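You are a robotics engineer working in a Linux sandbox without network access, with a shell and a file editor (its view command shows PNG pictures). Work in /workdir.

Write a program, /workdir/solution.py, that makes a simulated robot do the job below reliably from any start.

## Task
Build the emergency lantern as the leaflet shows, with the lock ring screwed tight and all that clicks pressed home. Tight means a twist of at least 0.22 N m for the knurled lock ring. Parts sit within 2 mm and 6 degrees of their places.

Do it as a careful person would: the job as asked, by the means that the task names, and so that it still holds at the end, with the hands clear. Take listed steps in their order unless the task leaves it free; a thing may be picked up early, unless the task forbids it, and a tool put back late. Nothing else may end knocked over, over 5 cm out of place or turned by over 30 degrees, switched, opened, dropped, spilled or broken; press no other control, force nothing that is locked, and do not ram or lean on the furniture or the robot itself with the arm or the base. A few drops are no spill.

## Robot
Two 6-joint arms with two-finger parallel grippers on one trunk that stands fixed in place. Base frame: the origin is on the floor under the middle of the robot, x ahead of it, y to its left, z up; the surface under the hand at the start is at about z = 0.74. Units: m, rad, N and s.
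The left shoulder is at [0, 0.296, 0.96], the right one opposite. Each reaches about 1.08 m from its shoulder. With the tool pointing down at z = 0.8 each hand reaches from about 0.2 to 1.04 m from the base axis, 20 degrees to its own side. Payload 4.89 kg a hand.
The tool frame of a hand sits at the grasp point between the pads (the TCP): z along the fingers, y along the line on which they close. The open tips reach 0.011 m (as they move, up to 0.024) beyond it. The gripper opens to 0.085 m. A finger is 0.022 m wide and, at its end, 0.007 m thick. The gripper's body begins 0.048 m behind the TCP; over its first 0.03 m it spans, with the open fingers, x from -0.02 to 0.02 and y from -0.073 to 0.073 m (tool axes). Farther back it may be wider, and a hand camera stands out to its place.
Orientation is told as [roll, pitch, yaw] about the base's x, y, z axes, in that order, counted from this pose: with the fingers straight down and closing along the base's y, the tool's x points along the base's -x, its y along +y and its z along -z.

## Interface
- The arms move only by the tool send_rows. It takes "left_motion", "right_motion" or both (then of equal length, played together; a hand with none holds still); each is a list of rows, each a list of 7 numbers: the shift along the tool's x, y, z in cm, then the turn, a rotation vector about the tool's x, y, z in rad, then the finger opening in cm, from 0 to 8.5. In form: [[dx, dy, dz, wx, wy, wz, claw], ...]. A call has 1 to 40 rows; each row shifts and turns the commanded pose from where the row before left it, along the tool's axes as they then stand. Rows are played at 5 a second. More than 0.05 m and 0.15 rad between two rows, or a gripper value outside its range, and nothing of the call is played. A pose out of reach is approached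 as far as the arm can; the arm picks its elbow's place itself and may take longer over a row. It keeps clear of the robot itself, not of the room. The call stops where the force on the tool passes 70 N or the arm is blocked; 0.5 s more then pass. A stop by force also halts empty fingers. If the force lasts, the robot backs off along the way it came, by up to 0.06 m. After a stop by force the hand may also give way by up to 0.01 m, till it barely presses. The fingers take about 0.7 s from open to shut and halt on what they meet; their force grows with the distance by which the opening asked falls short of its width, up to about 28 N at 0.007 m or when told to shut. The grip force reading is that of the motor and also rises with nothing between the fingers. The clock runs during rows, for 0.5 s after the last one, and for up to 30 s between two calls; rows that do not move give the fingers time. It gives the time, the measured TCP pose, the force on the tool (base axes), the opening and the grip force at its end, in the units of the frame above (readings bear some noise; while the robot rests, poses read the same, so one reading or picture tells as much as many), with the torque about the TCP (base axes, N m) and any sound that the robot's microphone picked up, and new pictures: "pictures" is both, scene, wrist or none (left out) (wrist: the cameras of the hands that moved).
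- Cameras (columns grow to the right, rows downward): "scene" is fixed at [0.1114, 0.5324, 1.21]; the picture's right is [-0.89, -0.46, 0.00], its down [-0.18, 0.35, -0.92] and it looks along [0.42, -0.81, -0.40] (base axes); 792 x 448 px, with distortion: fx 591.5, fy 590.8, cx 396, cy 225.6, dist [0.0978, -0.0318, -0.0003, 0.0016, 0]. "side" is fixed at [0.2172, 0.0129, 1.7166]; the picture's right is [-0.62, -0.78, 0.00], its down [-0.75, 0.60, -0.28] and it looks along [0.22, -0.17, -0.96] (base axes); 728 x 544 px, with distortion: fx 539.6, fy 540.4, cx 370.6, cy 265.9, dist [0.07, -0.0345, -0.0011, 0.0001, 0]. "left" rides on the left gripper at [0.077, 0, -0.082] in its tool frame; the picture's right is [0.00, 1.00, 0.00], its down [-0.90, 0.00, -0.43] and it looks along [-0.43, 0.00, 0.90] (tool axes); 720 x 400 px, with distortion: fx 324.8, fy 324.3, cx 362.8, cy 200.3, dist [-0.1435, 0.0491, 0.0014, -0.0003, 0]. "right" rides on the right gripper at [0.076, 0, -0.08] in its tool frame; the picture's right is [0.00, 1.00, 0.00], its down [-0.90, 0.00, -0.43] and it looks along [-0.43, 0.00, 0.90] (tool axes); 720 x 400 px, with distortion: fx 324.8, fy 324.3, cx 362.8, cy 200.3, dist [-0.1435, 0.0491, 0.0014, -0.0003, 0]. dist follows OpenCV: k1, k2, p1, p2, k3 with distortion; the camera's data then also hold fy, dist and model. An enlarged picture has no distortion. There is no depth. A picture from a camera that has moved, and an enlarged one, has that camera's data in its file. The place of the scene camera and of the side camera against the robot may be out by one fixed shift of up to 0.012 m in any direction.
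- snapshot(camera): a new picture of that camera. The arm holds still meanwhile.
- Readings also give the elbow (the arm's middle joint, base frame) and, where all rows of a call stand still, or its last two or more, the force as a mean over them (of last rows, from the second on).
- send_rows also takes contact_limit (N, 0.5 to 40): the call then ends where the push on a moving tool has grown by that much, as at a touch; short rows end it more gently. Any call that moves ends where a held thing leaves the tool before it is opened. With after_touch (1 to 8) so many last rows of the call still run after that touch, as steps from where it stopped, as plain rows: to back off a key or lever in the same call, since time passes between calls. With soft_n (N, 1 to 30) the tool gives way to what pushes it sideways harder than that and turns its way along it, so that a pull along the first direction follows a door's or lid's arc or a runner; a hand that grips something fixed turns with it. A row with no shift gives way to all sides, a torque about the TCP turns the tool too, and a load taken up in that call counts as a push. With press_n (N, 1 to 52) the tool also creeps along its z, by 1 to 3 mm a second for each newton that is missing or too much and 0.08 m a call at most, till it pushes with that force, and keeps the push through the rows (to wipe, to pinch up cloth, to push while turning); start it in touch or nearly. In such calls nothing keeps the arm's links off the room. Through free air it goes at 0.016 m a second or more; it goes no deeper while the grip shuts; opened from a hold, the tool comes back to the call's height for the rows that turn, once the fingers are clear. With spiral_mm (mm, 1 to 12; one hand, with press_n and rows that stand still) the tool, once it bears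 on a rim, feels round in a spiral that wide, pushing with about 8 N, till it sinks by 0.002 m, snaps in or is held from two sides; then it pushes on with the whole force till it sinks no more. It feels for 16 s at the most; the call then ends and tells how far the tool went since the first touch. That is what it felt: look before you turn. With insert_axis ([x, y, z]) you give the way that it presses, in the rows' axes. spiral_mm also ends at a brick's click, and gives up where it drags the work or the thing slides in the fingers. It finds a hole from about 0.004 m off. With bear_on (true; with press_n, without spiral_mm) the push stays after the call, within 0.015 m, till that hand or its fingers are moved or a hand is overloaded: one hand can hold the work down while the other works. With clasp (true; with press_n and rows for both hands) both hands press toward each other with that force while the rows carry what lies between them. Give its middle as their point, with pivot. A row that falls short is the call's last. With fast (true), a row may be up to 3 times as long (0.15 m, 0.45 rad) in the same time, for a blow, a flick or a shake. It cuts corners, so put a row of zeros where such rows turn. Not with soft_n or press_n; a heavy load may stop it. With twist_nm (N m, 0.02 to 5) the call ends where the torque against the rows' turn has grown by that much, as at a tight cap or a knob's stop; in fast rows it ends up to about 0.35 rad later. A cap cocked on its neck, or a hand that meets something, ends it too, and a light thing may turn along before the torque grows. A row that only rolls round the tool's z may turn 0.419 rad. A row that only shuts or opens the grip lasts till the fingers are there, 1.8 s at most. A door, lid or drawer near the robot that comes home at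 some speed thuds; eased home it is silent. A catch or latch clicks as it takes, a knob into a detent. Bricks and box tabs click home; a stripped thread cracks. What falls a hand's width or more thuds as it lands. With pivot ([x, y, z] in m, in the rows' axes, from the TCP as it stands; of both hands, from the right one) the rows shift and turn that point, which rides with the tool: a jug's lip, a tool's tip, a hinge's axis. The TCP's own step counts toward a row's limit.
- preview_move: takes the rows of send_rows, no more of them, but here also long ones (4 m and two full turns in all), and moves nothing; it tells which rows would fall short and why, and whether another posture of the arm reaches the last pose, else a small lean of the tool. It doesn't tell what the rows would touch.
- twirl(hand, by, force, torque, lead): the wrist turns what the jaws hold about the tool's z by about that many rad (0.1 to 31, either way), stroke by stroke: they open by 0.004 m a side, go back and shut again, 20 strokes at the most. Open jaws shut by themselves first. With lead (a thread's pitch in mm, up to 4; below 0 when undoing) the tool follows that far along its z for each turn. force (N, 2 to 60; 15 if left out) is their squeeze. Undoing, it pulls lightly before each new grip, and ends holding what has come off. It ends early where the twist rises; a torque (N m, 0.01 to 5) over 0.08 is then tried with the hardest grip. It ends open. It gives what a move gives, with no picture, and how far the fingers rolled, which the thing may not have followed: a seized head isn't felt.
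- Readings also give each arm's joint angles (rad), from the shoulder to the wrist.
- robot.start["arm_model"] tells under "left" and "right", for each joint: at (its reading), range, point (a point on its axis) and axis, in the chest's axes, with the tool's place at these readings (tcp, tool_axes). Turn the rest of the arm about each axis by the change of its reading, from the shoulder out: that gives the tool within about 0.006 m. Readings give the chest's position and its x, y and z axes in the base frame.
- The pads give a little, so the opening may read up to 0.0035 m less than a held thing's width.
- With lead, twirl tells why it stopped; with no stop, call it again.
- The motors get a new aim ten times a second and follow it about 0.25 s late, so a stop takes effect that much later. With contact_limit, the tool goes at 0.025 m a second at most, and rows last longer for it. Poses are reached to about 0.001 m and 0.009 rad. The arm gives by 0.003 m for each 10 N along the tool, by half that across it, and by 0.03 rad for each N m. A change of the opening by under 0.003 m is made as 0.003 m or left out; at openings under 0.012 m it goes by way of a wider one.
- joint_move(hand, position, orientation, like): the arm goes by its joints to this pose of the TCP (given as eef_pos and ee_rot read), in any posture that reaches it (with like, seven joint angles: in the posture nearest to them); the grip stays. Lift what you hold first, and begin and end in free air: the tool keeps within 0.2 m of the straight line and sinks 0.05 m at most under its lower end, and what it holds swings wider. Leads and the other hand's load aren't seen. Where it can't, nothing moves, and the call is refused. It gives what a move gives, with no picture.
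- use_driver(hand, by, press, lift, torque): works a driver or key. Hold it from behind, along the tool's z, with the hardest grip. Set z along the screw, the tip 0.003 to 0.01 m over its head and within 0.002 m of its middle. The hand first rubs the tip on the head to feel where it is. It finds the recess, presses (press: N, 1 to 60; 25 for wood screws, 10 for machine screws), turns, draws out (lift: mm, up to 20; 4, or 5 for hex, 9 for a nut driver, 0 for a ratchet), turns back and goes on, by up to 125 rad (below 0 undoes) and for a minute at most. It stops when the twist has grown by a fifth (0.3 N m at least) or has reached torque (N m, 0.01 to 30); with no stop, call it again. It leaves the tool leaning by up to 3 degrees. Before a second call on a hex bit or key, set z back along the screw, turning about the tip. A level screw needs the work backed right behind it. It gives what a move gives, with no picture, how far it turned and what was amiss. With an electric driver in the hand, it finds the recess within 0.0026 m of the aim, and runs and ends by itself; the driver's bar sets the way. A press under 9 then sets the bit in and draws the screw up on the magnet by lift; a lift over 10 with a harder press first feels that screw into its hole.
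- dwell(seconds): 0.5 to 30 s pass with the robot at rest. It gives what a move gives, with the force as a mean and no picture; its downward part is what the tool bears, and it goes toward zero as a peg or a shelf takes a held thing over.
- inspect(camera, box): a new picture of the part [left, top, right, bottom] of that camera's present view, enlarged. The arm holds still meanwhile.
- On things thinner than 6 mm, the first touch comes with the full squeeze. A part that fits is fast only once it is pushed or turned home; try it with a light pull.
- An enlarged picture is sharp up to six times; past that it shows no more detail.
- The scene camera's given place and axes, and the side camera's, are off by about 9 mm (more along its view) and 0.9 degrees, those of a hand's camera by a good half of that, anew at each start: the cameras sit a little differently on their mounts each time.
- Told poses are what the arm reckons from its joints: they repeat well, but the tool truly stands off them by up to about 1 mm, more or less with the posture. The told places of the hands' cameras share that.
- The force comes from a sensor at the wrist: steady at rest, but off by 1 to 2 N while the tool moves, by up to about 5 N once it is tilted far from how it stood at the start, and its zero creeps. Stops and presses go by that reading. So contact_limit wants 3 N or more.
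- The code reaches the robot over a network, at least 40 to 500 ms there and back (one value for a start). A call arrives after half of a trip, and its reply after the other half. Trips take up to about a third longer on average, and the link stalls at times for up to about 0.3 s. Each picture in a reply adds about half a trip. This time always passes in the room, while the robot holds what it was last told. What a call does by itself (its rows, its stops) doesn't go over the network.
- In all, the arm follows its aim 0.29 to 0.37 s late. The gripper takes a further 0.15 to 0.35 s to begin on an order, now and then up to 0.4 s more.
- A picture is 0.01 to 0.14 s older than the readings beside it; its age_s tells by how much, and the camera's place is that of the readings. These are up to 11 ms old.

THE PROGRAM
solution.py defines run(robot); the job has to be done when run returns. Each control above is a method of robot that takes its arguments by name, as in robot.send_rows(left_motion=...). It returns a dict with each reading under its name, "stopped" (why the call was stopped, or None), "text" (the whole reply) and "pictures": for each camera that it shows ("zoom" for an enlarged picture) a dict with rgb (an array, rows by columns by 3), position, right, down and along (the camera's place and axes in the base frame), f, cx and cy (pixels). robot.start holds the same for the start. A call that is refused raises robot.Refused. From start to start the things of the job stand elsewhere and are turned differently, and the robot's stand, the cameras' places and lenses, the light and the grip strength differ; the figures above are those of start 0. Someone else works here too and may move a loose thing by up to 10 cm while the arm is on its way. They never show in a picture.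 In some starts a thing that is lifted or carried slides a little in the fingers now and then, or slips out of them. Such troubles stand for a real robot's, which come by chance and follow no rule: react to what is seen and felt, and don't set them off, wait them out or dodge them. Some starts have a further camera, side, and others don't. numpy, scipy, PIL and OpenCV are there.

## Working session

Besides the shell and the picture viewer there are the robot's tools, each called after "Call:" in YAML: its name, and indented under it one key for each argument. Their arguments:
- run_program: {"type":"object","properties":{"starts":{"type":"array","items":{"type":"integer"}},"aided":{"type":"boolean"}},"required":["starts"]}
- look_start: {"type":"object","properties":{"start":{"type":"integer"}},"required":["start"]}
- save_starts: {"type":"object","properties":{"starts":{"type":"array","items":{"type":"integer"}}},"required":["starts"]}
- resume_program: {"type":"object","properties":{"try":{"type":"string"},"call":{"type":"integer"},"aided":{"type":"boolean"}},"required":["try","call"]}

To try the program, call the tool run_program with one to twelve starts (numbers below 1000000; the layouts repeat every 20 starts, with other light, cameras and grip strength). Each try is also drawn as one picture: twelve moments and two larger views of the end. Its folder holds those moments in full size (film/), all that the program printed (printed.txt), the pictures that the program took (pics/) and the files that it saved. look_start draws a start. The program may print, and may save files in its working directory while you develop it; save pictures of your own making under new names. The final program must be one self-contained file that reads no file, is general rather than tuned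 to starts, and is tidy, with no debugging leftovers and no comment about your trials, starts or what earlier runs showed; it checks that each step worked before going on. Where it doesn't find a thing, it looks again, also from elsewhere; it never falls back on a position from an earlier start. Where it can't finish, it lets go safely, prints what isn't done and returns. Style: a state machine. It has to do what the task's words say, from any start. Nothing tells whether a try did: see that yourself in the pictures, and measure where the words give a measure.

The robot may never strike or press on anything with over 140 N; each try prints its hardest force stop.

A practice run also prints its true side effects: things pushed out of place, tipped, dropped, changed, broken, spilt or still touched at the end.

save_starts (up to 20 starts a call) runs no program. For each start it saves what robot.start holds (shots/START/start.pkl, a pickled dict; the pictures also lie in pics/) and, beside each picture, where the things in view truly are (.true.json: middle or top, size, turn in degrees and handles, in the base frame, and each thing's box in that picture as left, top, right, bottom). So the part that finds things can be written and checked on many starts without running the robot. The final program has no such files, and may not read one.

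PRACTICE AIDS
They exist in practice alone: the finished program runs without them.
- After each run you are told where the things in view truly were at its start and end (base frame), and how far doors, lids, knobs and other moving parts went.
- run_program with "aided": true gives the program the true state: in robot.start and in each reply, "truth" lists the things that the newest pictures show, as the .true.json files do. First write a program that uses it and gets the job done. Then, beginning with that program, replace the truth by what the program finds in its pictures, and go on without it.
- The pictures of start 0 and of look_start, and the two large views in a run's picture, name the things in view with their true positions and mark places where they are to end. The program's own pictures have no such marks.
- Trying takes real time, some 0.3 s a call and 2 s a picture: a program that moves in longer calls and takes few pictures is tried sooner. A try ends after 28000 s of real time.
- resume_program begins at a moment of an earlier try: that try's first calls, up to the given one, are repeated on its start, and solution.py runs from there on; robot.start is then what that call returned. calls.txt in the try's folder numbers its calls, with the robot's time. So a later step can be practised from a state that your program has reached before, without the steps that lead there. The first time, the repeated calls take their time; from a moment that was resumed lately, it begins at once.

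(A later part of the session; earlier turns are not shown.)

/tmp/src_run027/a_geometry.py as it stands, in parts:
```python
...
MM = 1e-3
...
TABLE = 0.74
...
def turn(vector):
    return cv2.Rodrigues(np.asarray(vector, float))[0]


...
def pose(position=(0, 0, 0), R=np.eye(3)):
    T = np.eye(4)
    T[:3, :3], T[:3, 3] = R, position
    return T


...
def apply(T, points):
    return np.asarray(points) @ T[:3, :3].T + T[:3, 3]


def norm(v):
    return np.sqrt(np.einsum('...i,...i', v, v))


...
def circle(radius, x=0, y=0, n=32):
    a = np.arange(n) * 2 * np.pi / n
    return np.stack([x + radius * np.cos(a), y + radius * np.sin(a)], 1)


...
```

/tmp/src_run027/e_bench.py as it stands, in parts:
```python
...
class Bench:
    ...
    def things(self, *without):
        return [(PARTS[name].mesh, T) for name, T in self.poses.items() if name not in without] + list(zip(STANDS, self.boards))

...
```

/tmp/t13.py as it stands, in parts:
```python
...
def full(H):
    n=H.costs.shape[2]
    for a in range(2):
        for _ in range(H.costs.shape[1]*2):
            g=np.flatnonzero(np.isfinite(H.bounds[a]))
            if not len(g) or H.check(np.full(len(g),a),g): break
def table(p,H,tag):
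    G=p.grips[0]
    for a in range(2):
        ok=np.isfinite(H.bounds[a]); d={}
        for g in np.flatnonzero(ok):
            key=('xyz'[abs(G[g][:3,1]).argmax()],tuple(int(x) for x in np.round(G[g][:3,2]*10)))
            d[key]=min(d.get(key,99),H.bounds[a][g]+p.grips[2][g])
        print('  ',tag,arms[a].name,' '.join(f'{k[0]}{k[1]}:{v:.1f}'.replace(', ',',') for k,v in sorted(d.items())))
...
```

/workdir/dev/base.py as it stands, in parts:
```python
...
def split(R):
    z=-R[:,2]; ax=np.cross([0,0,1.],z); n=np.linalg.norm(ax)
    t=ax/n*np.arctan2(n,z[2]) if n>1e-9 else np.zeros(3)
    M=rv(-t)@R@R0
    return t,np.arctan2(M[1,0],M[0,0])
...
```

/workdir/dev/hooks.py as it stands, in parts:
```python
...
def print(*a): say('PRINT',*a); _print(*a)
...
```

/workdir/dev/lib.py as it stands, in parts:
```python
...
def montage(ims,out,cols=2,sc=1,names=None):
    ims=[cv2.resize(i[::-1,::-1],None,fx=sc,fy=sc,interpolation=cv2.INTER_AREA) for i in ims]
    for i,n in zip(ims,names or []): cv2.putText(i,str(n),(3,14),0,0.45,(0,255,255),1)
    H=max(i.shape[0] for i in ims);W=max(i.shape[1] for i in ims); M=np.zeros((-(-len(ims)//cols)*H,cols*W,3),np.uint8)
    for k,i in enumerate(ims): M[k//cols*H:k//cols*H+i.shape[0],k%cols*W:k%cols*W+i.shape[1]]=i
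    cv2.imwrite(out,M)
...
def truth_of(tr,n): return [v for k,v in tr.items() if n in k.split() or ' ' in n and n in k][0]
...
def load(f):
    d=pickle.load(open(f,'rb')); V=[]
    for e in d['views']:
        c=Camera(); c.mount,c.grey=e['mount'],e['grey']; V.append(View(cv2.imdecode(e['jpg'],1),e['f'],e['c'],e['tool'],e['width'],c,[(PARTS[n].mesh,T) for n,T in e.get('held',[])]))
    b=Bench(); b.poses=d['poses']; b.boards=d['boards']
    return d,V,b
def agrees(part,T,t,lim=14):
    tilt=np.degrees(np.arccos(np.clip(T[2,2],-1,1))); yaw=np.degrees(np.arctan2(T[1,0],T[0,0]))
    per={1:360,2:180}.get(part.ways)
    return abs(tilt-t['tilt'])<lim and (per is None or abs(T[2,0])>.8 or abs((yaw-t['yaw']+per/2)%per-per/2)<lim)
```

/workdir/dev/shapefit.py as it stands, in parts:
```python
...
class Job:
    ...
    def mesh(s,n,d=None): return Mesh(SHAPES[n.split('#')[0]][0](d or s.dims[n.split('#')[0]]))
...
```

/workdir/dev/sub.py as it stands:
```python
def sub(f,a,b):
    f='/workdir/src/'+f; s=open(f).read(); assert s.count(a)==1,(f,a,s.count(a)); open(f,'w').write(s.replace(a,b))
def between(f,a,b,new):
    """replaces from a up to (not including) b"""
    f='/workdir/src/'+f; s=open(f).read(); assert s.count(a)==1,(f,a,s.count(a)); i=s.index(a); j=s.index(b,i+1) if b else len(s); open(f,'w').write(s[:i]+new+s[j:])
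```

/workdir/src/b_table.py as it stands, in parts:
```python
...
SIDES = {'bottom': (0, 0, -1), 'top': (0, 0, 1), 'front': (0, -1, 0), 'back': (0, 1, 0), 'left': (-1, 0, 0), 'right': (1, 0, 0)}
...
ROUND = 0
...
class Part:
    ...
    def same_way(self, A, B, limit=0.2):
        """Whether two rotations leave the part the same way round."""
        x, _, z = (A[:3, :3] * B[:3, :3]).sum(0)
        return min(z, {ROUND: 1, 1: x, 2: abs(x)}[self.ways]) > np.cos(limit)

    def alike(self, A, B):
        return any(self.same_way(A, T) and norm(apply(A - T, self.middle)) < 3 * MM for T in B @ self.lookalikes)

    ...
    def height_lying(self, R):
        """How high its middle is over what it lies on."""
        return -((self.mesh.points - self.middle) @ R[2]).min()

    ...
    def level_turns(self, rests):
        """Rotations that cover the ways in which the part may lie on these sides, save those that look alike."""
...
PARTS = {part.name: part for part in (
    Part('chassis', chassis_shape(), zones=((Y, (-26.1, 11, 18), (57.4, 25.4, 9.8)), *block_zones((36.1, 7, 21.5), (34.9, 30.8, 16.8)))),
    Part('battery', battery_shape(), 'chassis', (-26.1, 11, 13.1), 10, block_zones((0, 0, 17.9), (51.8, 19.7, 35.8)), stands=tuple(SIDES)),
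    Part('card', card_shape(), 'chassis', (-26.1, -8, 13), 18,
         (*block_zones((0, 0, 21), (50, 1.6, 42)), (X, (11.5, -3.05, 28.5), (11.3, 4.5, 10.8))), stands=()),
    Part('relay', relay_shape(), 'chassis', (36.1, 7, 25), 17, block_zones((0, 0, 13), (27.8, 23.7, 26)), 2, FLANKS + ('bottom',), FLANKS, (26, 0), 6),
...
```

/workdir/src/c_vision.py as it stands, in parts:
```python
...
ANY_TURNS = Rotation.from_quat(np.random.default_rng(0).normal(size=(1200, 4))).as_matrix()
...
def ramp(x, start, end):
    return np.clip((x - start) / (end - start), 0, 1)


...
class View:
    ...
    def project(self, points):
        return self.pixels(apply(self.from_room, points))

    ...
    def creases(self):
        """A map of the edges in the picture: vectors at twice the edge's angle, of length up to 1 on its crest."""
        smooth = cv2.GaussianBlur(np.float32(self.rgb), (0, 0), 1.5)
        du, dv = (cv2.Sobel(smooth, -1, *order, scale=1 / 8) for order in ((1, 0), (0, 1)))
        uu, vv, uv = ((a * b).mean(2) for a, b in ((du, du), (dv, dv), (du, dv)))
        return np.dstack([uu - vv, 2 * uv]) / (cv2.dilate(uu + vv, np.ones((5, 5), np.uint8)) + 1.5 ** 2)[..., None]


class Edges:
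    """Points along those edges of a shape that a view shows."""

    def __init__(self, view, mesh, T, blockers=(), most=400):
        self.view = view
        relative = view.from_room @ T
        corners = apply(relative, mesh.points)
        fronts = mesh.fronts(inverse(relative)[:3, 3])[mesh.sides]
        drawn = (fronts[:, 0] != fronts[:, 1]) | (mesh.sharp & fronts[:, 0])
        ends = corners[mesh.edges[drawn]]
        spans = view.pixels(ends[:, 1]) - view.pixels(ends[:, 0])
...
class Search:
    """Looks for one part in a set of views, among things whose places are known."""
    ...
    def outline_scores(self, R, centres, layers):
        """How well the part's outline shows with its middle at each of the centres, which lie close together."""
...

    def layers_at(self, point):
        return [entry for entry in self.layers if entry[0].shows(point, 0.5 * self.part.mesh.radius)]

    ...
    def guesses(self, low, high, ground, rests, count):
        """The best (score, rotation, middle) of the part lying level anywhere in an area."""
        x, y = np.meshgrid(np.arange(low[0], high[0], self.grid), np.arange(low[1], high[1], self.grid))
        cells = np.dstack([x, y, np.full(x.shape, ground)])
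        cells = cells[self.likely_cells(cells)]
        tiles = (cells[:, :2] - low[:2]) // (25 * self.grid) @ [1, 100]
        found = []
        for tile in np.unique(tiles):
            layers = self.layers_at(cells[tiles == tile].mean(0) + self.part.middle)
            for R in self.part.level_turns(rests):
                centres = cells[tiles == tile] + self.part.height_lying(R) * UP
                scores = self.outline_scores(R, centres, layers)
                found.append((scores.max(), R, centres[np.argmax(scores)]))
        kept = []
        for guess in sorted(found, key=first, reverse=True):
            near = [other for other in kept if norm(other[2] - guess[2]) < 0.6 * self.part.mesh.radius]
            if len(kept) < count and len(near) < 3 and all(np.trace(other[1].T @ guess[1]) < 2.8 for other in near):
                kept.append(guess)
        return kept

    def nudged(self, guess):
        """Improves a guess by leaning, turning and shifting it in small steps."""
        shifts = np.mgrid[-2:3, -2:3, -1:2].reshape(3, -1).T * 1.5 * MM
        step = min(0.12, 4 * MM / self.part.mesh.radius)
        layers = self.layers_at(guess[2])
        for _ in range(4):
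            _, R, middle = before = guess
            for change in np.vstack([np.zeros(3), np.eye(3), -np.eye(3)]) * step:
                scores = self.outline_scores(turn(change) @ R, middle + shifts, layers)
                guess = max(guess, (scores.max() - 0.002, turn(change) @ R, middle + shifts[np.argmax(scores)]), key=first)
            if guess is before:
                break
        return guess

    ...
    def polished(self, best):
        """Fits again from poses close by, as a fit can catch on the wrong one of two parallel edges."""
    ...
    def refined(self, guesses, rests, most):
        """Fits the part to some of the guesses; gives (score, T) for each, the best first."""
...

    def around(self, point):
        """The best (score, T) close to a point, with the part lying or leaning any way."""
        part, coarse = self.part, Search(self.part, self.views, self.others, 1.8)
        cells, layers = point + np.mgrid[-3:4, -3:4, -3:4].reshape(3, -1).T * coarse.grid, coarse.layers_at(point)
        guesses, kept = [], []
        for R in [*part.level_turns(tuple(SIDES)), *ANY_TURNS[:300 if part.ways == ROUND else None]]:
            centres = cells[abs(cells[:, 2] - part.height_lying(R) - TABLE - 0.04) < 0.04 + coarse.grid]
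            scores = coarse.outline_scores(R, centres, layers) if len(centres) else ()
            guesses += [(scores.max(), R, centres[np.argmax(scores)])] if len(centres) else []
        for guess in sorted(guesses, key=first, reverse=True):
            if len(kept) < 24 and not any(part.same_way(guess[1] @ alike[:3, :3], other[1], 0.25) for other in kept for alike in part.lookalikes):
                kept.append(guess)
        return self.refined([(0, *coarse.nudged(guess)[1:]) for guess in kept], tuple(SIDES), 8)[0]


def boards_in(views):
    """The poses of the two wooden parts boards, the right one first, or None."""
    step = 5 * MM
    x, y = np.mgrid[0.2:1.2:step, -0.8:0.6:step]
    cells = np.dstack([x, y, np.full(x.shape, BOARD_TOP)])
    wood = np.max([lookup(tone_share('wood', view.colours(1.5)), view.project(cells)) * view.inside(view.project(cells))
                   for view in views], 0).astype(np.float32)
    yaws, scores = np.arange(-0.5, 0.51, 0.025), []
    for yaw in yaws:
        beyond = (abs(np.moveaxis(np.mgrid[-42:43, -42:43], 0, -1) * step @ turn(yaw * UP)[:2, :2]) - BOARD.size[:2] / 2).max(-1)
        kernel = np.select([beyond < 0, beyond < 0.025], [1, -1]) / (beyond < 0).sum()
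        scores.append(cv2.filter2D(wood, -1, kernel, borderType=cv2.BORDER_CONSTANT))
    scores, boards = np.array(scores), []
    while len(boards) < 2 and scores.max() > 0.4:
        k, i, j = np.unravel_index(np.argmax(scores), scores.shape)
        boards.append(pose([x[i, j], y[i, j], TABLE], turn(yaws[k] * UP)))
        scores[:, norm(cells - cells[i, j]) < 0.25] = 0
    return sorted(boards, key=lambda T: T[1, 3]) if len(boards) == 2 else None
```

```bash
cd /workdir; python3 - <<'E'
exec(open('/workdir/dev/sub.py').read())
f='c_vision.py'
between(f,"    def around","def boards_in",'''    def around(self, point):
        """The best (score, T) close to a point, with the part lying or leaning any way."""
        part, coarse = self.part, Search(self.part, self.views, self.others, 1.8)
        cells, layers = point + np.mgrid[-3:4, -3:4, -3:4].reshape(3, -1).T * coarse.grid, coarse.layers_at(point)
        level = self.guesses(point[:2] - 0.02, point[:2] + 0.02, TABLE + 3 * MM, tuple(SIDES), 3)
        guesses, kept = [], []
        for R in ANY_TURNS[:300 if part.ways == ROUND else None]:
            lifts = cells[:, 2] - part.height_lying(R) - TABLE
            scores = coarse.outline_scores(R, cells, layers) * ramp(lifts, -8 * MM, 0) * np.clip(1.05 - LIFT * lifts, 0.7, 1)
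            guesses.append((scores.max(), R, cells[np.argmax(scores)]))
        for guess in sorted(guesses, key=first, reverse=True):
            if len(kept) < 20 and not any(part.same_way(guess[1] @ alike[:3, :3], other[1], 0.25) for other in kept for alike in part.lookalikes):
                kept.append(guess)
        leaning = [(0, *coarse.nudged(guess)[1:]) for guess in kept]
        return max((self.refined(group, tuple(SIDES), 8)[0] for group in (level, leaning)), key=first)


''')
sub(f,"JOLTS = ","LIFT = 10\nJOLTS = ")
E
cat > /tmp/t48.py <<'E'
exec(open('/workdir/dev/lib.py').read())
rng=np.random.default_rng(int(sys.argv[1]))
for a in '41/v0266 43/v0369 55/v0253 55/v0279 57/v0556 43/v0422 50/v0187 41/v0433 42/v0065 46/v0286 56/v0534 58/v0097 46/v0652 56/v0296'.split():
    s,v=a.split('/'); f=sorted(glob.glob(f"/workdir/runs/027_start{s}/{v}_loc*.pkl"))[0]
    d,V,b=load(f); part=PARTS[d['name']]; t=truth_of(d['truth'],part.name); S=Search(part,V,b.things(part.name)); t0=time.time()
    s,T=S.polished(S.around(t['centre']+rng.uniform(-1,1,3)*.007)); e=(apply(T,part.mesh.middle)-t['centre'])*1000
    print('ok ' if norm(e)<2 and agrees(part,T,t,4) and s>.4 else 'BAD',part.name,a,f'{s:.2f} {e.round()} {round(np.degrees(np.arccos(T[2,2])))}',t['tilt'],f'{time.time()-t0:.0f}s')
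E
python3 /tmp/t48.py 1 > /tmp/o1 2>&1 & python3 /tmp/t48.py 2 > /tmp/o2 2>&1; wait; paste /tmp/o1 /tmp/o2
```

```text
ok  diode 41/v0266 0.71 [-1.  1. -0.] 90 90 7s	ok  diode 41/v0266 0.73 [-1.  1. -0.] 90 90 7s
BAD diode 43/v0369 0.43 [-5.  0. -1.] 180 146 7s	BAD diode 43/v0369 0.44 [-4. -0.  4.] 180 146 7s
BAD diode 55/v0253 0.29 [ 1. -3.  5.] 124 19 7s	BAD diode 55/v0253 0.52 [ 3. -0. -5.] 156 19 6s
ok  diode 55/v0279 0.79 [-0.  1.  0.] 0 0 6s	ok  diode 55/v0279 0.79 [-0.  1.  0.] 0 0 6s
ok  diode 57/v0556 0.55 [-0. -1.  0.] 90 90 4s	ok  diode 57/v0556 0.59 [-0. -1.  0.] 90 90 5s
ok  dome 43/v0422 0.59 [0. 0. 1.] 129 129 5s	ok  dome 43/v0422 0.59 [0. 0. 1.] 129 129 5s
ok  dome 50/v0187 0.64 [-0.  0.  1.] 93 93 6s	ok  dome 50/v0187 0.64 [-0.  0.  1.] 93 93 4s
BAD reflector 41/v0433 0.34 [-25.   4.   8.] 132 0 5s	BAD reflector 41/v0433 0.36 [-3.  2.  0.] 0 0 5s
ok  reflector 42/v0065 0.67 [-0.  1.  0.] 180 180 5s	BAD reflector 42/v0065 0.34 [-6. -9.  4.] 90 180 5s
BAD reflector 46/v0286 0.29 [-10.   0.   9.] 51 0 6s	ok  reflector 46/v0286 0.70 [ 0. -0.  1.] 0 0 5s
BAD reflector 56/v0534 0.22 [  9. -11.  14.] 53 0 5s	ok  reflector 56/v0534 0.69 [-0.  0.  0.] 0 0 4s
ok  reflector 58/v0097 0.68 [-0. -0.  1.] 180 180 5s	ok  reflector 58/v0097 0.68 [-0. -0.  1.] 180 180 5s
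ok  diode 46/v0652 0.74 [ 0. -0.  1.] 16 16 4s	ok  diode 46/v0652 0.74 [ 0. -0.  1.] 16 16 6s
ok  dome 56/v0296 0.46 [-0. -0. -0.] 160 160 5s	ok  dome 56/v0296 0.46 [-0. -0. -0.] 160 160 5s
```

```bash
cd /workdir; cat > /tmp/t49.py <<'E'
exec(open('/workdir/dev/lib.py').read())
rng=np.random.default_rng(1); ims=[]
for a in '43/v0369 55/v0253 41/v0433 42/v0065 46/v0286 56/v0534'.split():
    s,v=a.split('/'); f=sorted(glob.glob(f"/workdir/runs/027_start{s}/{v}_loc*.pkl"))[0]
    d,V,b=load(f); part=PARTS[d['name']]; t=truth_of(d['truth'],part.name); T=d['T']; c=apply(T,part.middle)
    out=[]
    for co in(1,1.8):
        S=Search(part,V,b.things(part.name),co); L=S.layers_at(c); cells=c+np.mgrid[-3:4,-3:4,-3:4].reshape(3,-1).T*S.grid
        sc=[S.outline_scores(R,cells,L).max() for R in ANY_TURNS[:300]]; tr=S.outline_scores(T[:3,:3],c[None],L)[0]
        out.append(f'true {tr:.2f} top {max(sc):.2f} rank {(np.array(sc)>tr).sum()}')
    print(a,part.name,out)
    for v in V:
        cr=norm(v.creases()); ims.append(np.hstack([v.rgb[:,160:560,::-1],np.uint8(np.dstack([cr]*3)*255)[:,160:560]]))
montage(ims,'/tmp/a.png',3,.6)
E
python3 /tmp/t49.py
```

```text
43/v0369 diode ['true 0.35 top 0.44 rank 278', 'true 0.38 top 0.55 rank 300']
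55/v0253 diode ['true 0.49 top 0.52 rank 15', 'true 0.49 top 0.61 rank 300']
41/v0433 reflector ['true 0.50 top 0.54 rank 81', 'true 0.46 top 0.63 rank 300']
42/v0065 reflector ['true 0.54 top 0.55 rank 4', 'true 0.54 top 0.65 rank 300']
46/v0286 reflector ['true 0.47 top 0.51 rank 96', 'true 0.42 top 0.63 rank 300']
56/v0534 reflector ['true 0.51 top 0.52 rank 2', 'true 0.47 top 0.59 rank 300']
```

View /tmp/a.png

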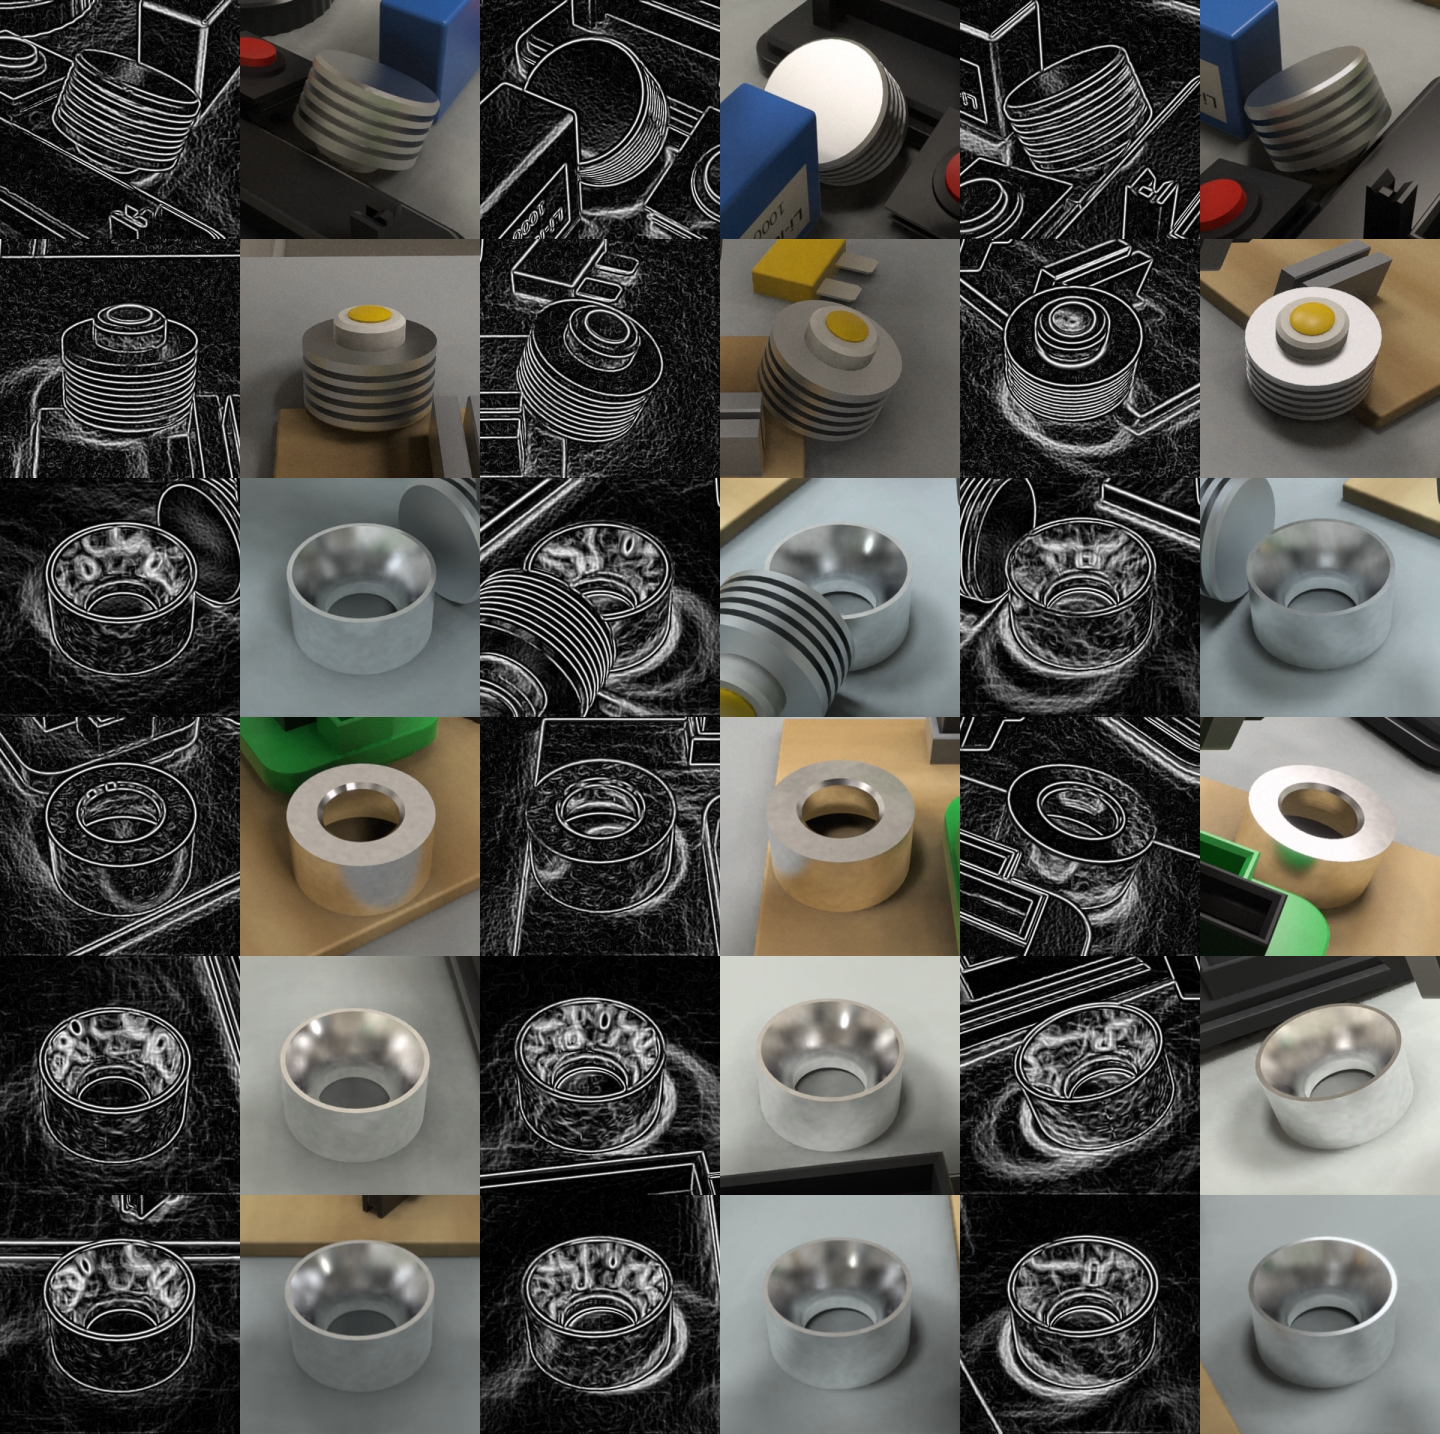

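```bash
cd /workdir; python3 - <<'E'
exec(open('/workdir/dev/sub.py').read())
f='c_vision.py'
sub(f,'''

class Edges:''','''
    def nearness(self, reach):
        """Eight maps, one for each direction, of how near such an edge is, less what is usual thereabouts."""
        if ('near', reach) not in self.maps:
            creases = self.creases()
            maps = [np.float32(ramp(cv2.distanceTransform(np.uint8(creases @ way < 0.72), cv2.DIST_L2, 3), reach, 0)) for way in circle(1, n=8)]
            self.maps['near', reach] = np.array([near - 0.5 * cv2.blur(near, (4 * reach + 1,) * 2) for near in maps])
        return self.maps['near', reach]


class Edges:''')
sub(f,'''    def layers_at(self''','''    def edge_scores(self, R, centres, layers):
        """The same by all of its edges and their directions alone, for a part that is as grey as the table."""
        good, total = np.zeros(len(centres)), np.full(len(centres), 30.)
        middle = centres.mean(0)
        T = pose(middle, R) @ pose(-self.part.middle)
        for view, _, clear in layers:
            edges = Edges(view, self.part.mesh, T, most=130)
            uv = view.project(apply(T, edges.points)) + (view.project(centres) - view.project(middle))[:, None]
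            u, v = np.clip(uv + 0.5, 0, view.size - 1).astype(int).T
            ways = np.round(np.arctan2(*edges.normals.T[::-1]) * 8 / np.pi).astype(int)[:, None] % 8
            seen = clear[v, u] * np.where(edges.outline, 1.5, 0.7)[:, None]
            good += (seen * view.nearness(int(1.3 * self.grid * view.f / view.range))[ways, v, u]).sum(0)
            total += seen.sum(0)
        return 1.5 * good / total

    def scores(self, *arguments):
        return (self.outline_scores if self.part.telling else self.edge_scores)(*arguments)

    def layers_at(self''')
sub(f,"scores = self.outline_scores(R, centres, layers)\n                found","scores = self.scores(R, centres, layers)\n                found")
sub(f,"scores = self.outline_scores(turn(change)","scores = self.scores(turn(change)")
between(f,"    def around","def boards_in",'''    def around(self, point):
        """The best (score, T) close to a point, with the part lying or leaning any way."""
        part, coarse = self.part, Search(self.part, self.views, self.others, 1.8 if self.part.telling else 1.2)
        cells, layers = point + np.mgrid[-4:5, -4:5, -4:5].reshape(3, -1).T * coarse.grid, coarse.layers_at(point)
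        guesses, kept = [], []
        for R in [*part.level_turns(tuple(SIDES)), *ANY_TURNS[:400 if part.ways == ROUND else None]]:
            scores = coarse.scores(R, cells, layers) * ramp(cells[:, 2] - part.height_lying(R), TABLE - 8 * MM, TABLE)
            guesses.append((scores.max(), R, cells[np.argmax(scores)]))
        for guess in sorted(guesses, key=first, reverse=True):
            if len(kept) < 20 and not any(part.same_way(guess[1], other[1], 0.25) for other in kept):
                kept.append(guess)
        return self.refined([(0, *coarse.nudged(guess)[1:]) for guess in kept], tuple(SIDES), 8)[0]


''')
sub(f,"LIFT = 10\n","")
E
python3 /tmp/t48.py 1 > /tmp/o1 2>&1 & python3 /tmp/t48.py 2 > /tmp/o2 2>&1; wait; paste /tmp/o1 /tmp/o2; cat /tmp/t4.py
```

```text
ok  diode 41/v0266 0.73 [-1.  1. -0.] 90 90 17s	ok  diode 41/v0266 0.73 [-1.  1. -0.] 90 90 18s
ok  diode 43/v0369 0.70 [0. 0. 0.] 147 146 18s	ok  diode 43/v0369 0.69 [0. 0. 0.] 147 146 17s
ok  diode 55/v0253 0.82 [1. 0. 1.] 19 19 16s	ok  diode 55/v0253 0.82 [1. 0. 1.] 19 19 16s
ok  diode 55/v0279 0.80 [-0.  1.  0.] 0 0 16s	ok  diode 55/v0279 0.80 [-0.  1.  0.] 0 0 16s
ok  diode 57/v0556 0.55 [-0. -1.  0.] 90 90 16s	ok  diode 57/v0556 0.59 [-0. -1.  0.] 90 90 16s
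ok  dome 43/v0422 0.59 [0. 0. 1.] 129 129 13s	ok  dome 43/v0422 0.59 [0. 0. 1.] 129 129 12s
ok  dome 50/v0187 0.64 [-0.  0.  1.] 93 93 13s	ok  dome 50/v0187 0.64 [-0.  0.  1.] 93 93 14s
ok  reflector 41/v0433 0.69 [-1.  1. -0.] 0 0 13s	ok  reflector 41/v0433 0.69 [-1.  1. -0.] 0 0 13s
ok  reflector 42/v0065 0.67 [-0.  1.  0.] 180 180 13s	ok  reflector 42/v0065 0.67 [-0.  1.  0.] 180 180 13s
ok  reflector 46/v0286 0.70 [ 0. -0.  1.] 0 0 12s	ok  reflector 46/v0286 0.70 [ 0. -0.  1.] 0 0 13s
ok  reflector 56/v0534 0.69 [-0.  0.  0.] 0 0 12s	ok  reflector 56/v0534 0.69 [-0.  0.  0.] 0 0 11s
ok  reflector 58/v0097 0.68 [-0. -0.  1.] 180 180 11s	ok  reflector 58/v0097 0.68 [-0. -0.  1.] 180 180 12s
ok  diode 46/v0652 0.74 [ 0. -0.  1.] 16 16 14s	ok  diode 46/v0652 0.75 [ 0. -0.  1.] 16 16 15s
ok  dome 56/v0296 0.46 [-0. -0. -0.] 160 160 11s	ok  dome 56/v0296 0.46 [-0. -0. -0.] 160 160 11s
exec(open('/workdir/dev/lib.py').read())
if len(sys.argv)<2:
    for p in PARTS.values(): print(p.name,len(p.lookalikes),len(p.level_turns(p.rests)),len(p.hull),len(p.mesh.triangles))
for s in map(int,sys.argv[1:]):
    V,cams,tr=calibrated(s); B=np.array(truth_of(tr,'lamp parts')['centre']); found={}; row=[]; t0=time.time()
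    for n,p in PARTS.items():
        t=time.time(); tt=truth_of(tr,n)
        side=0 if n in('deck','handle','dome','ring','knob','fuse','diode','reflector') else 1 if n=='chassis' else 2
        C=B+[0,.217*side,0]
        S=Search(p,V[8:],[(PARTS[o].mesh,T) for o,T in found.items()])
        sc,T=S.within(C[:2]-[.19,.21],C[:2]+[.18,.21],p.rests)
        if T is None: row.append(f'{n}:NONE'); continue
        found[n]=T; e=norm(apply(T,p.mesh.middle)-tt['centre'])*1000
        tilt=np.degrees(np.arccos(T[2,2])); yaw=np.degrees(np.arctan2(T[1,0],T[0,0])); dy=(yaw-tt['yaw']+180)%360-180
        if p.ways==2: dy=(dy+90)%180-90
        bad=e>4 or abs(tilt-tt['tilt'])>4 or (p.ways and abs(dy)>5 and tt['tilt']<45)
        row.append(f"{n[:4]}:{sc:.2f}"+(f"[BAD e{e:.0f} t{tilt:.0f}/{tt['tilt']} y{dy:.0f}]" if bad else '')+(f'({time.time()-t:.0f}s)' if time.time()-t>4 else ''))
    print(s,*row,f'{time.time()-t0:.0f}s',flush=True)
    pickle.dump(found,open(f'/tmp/found{s}.pkl','wb'))
```

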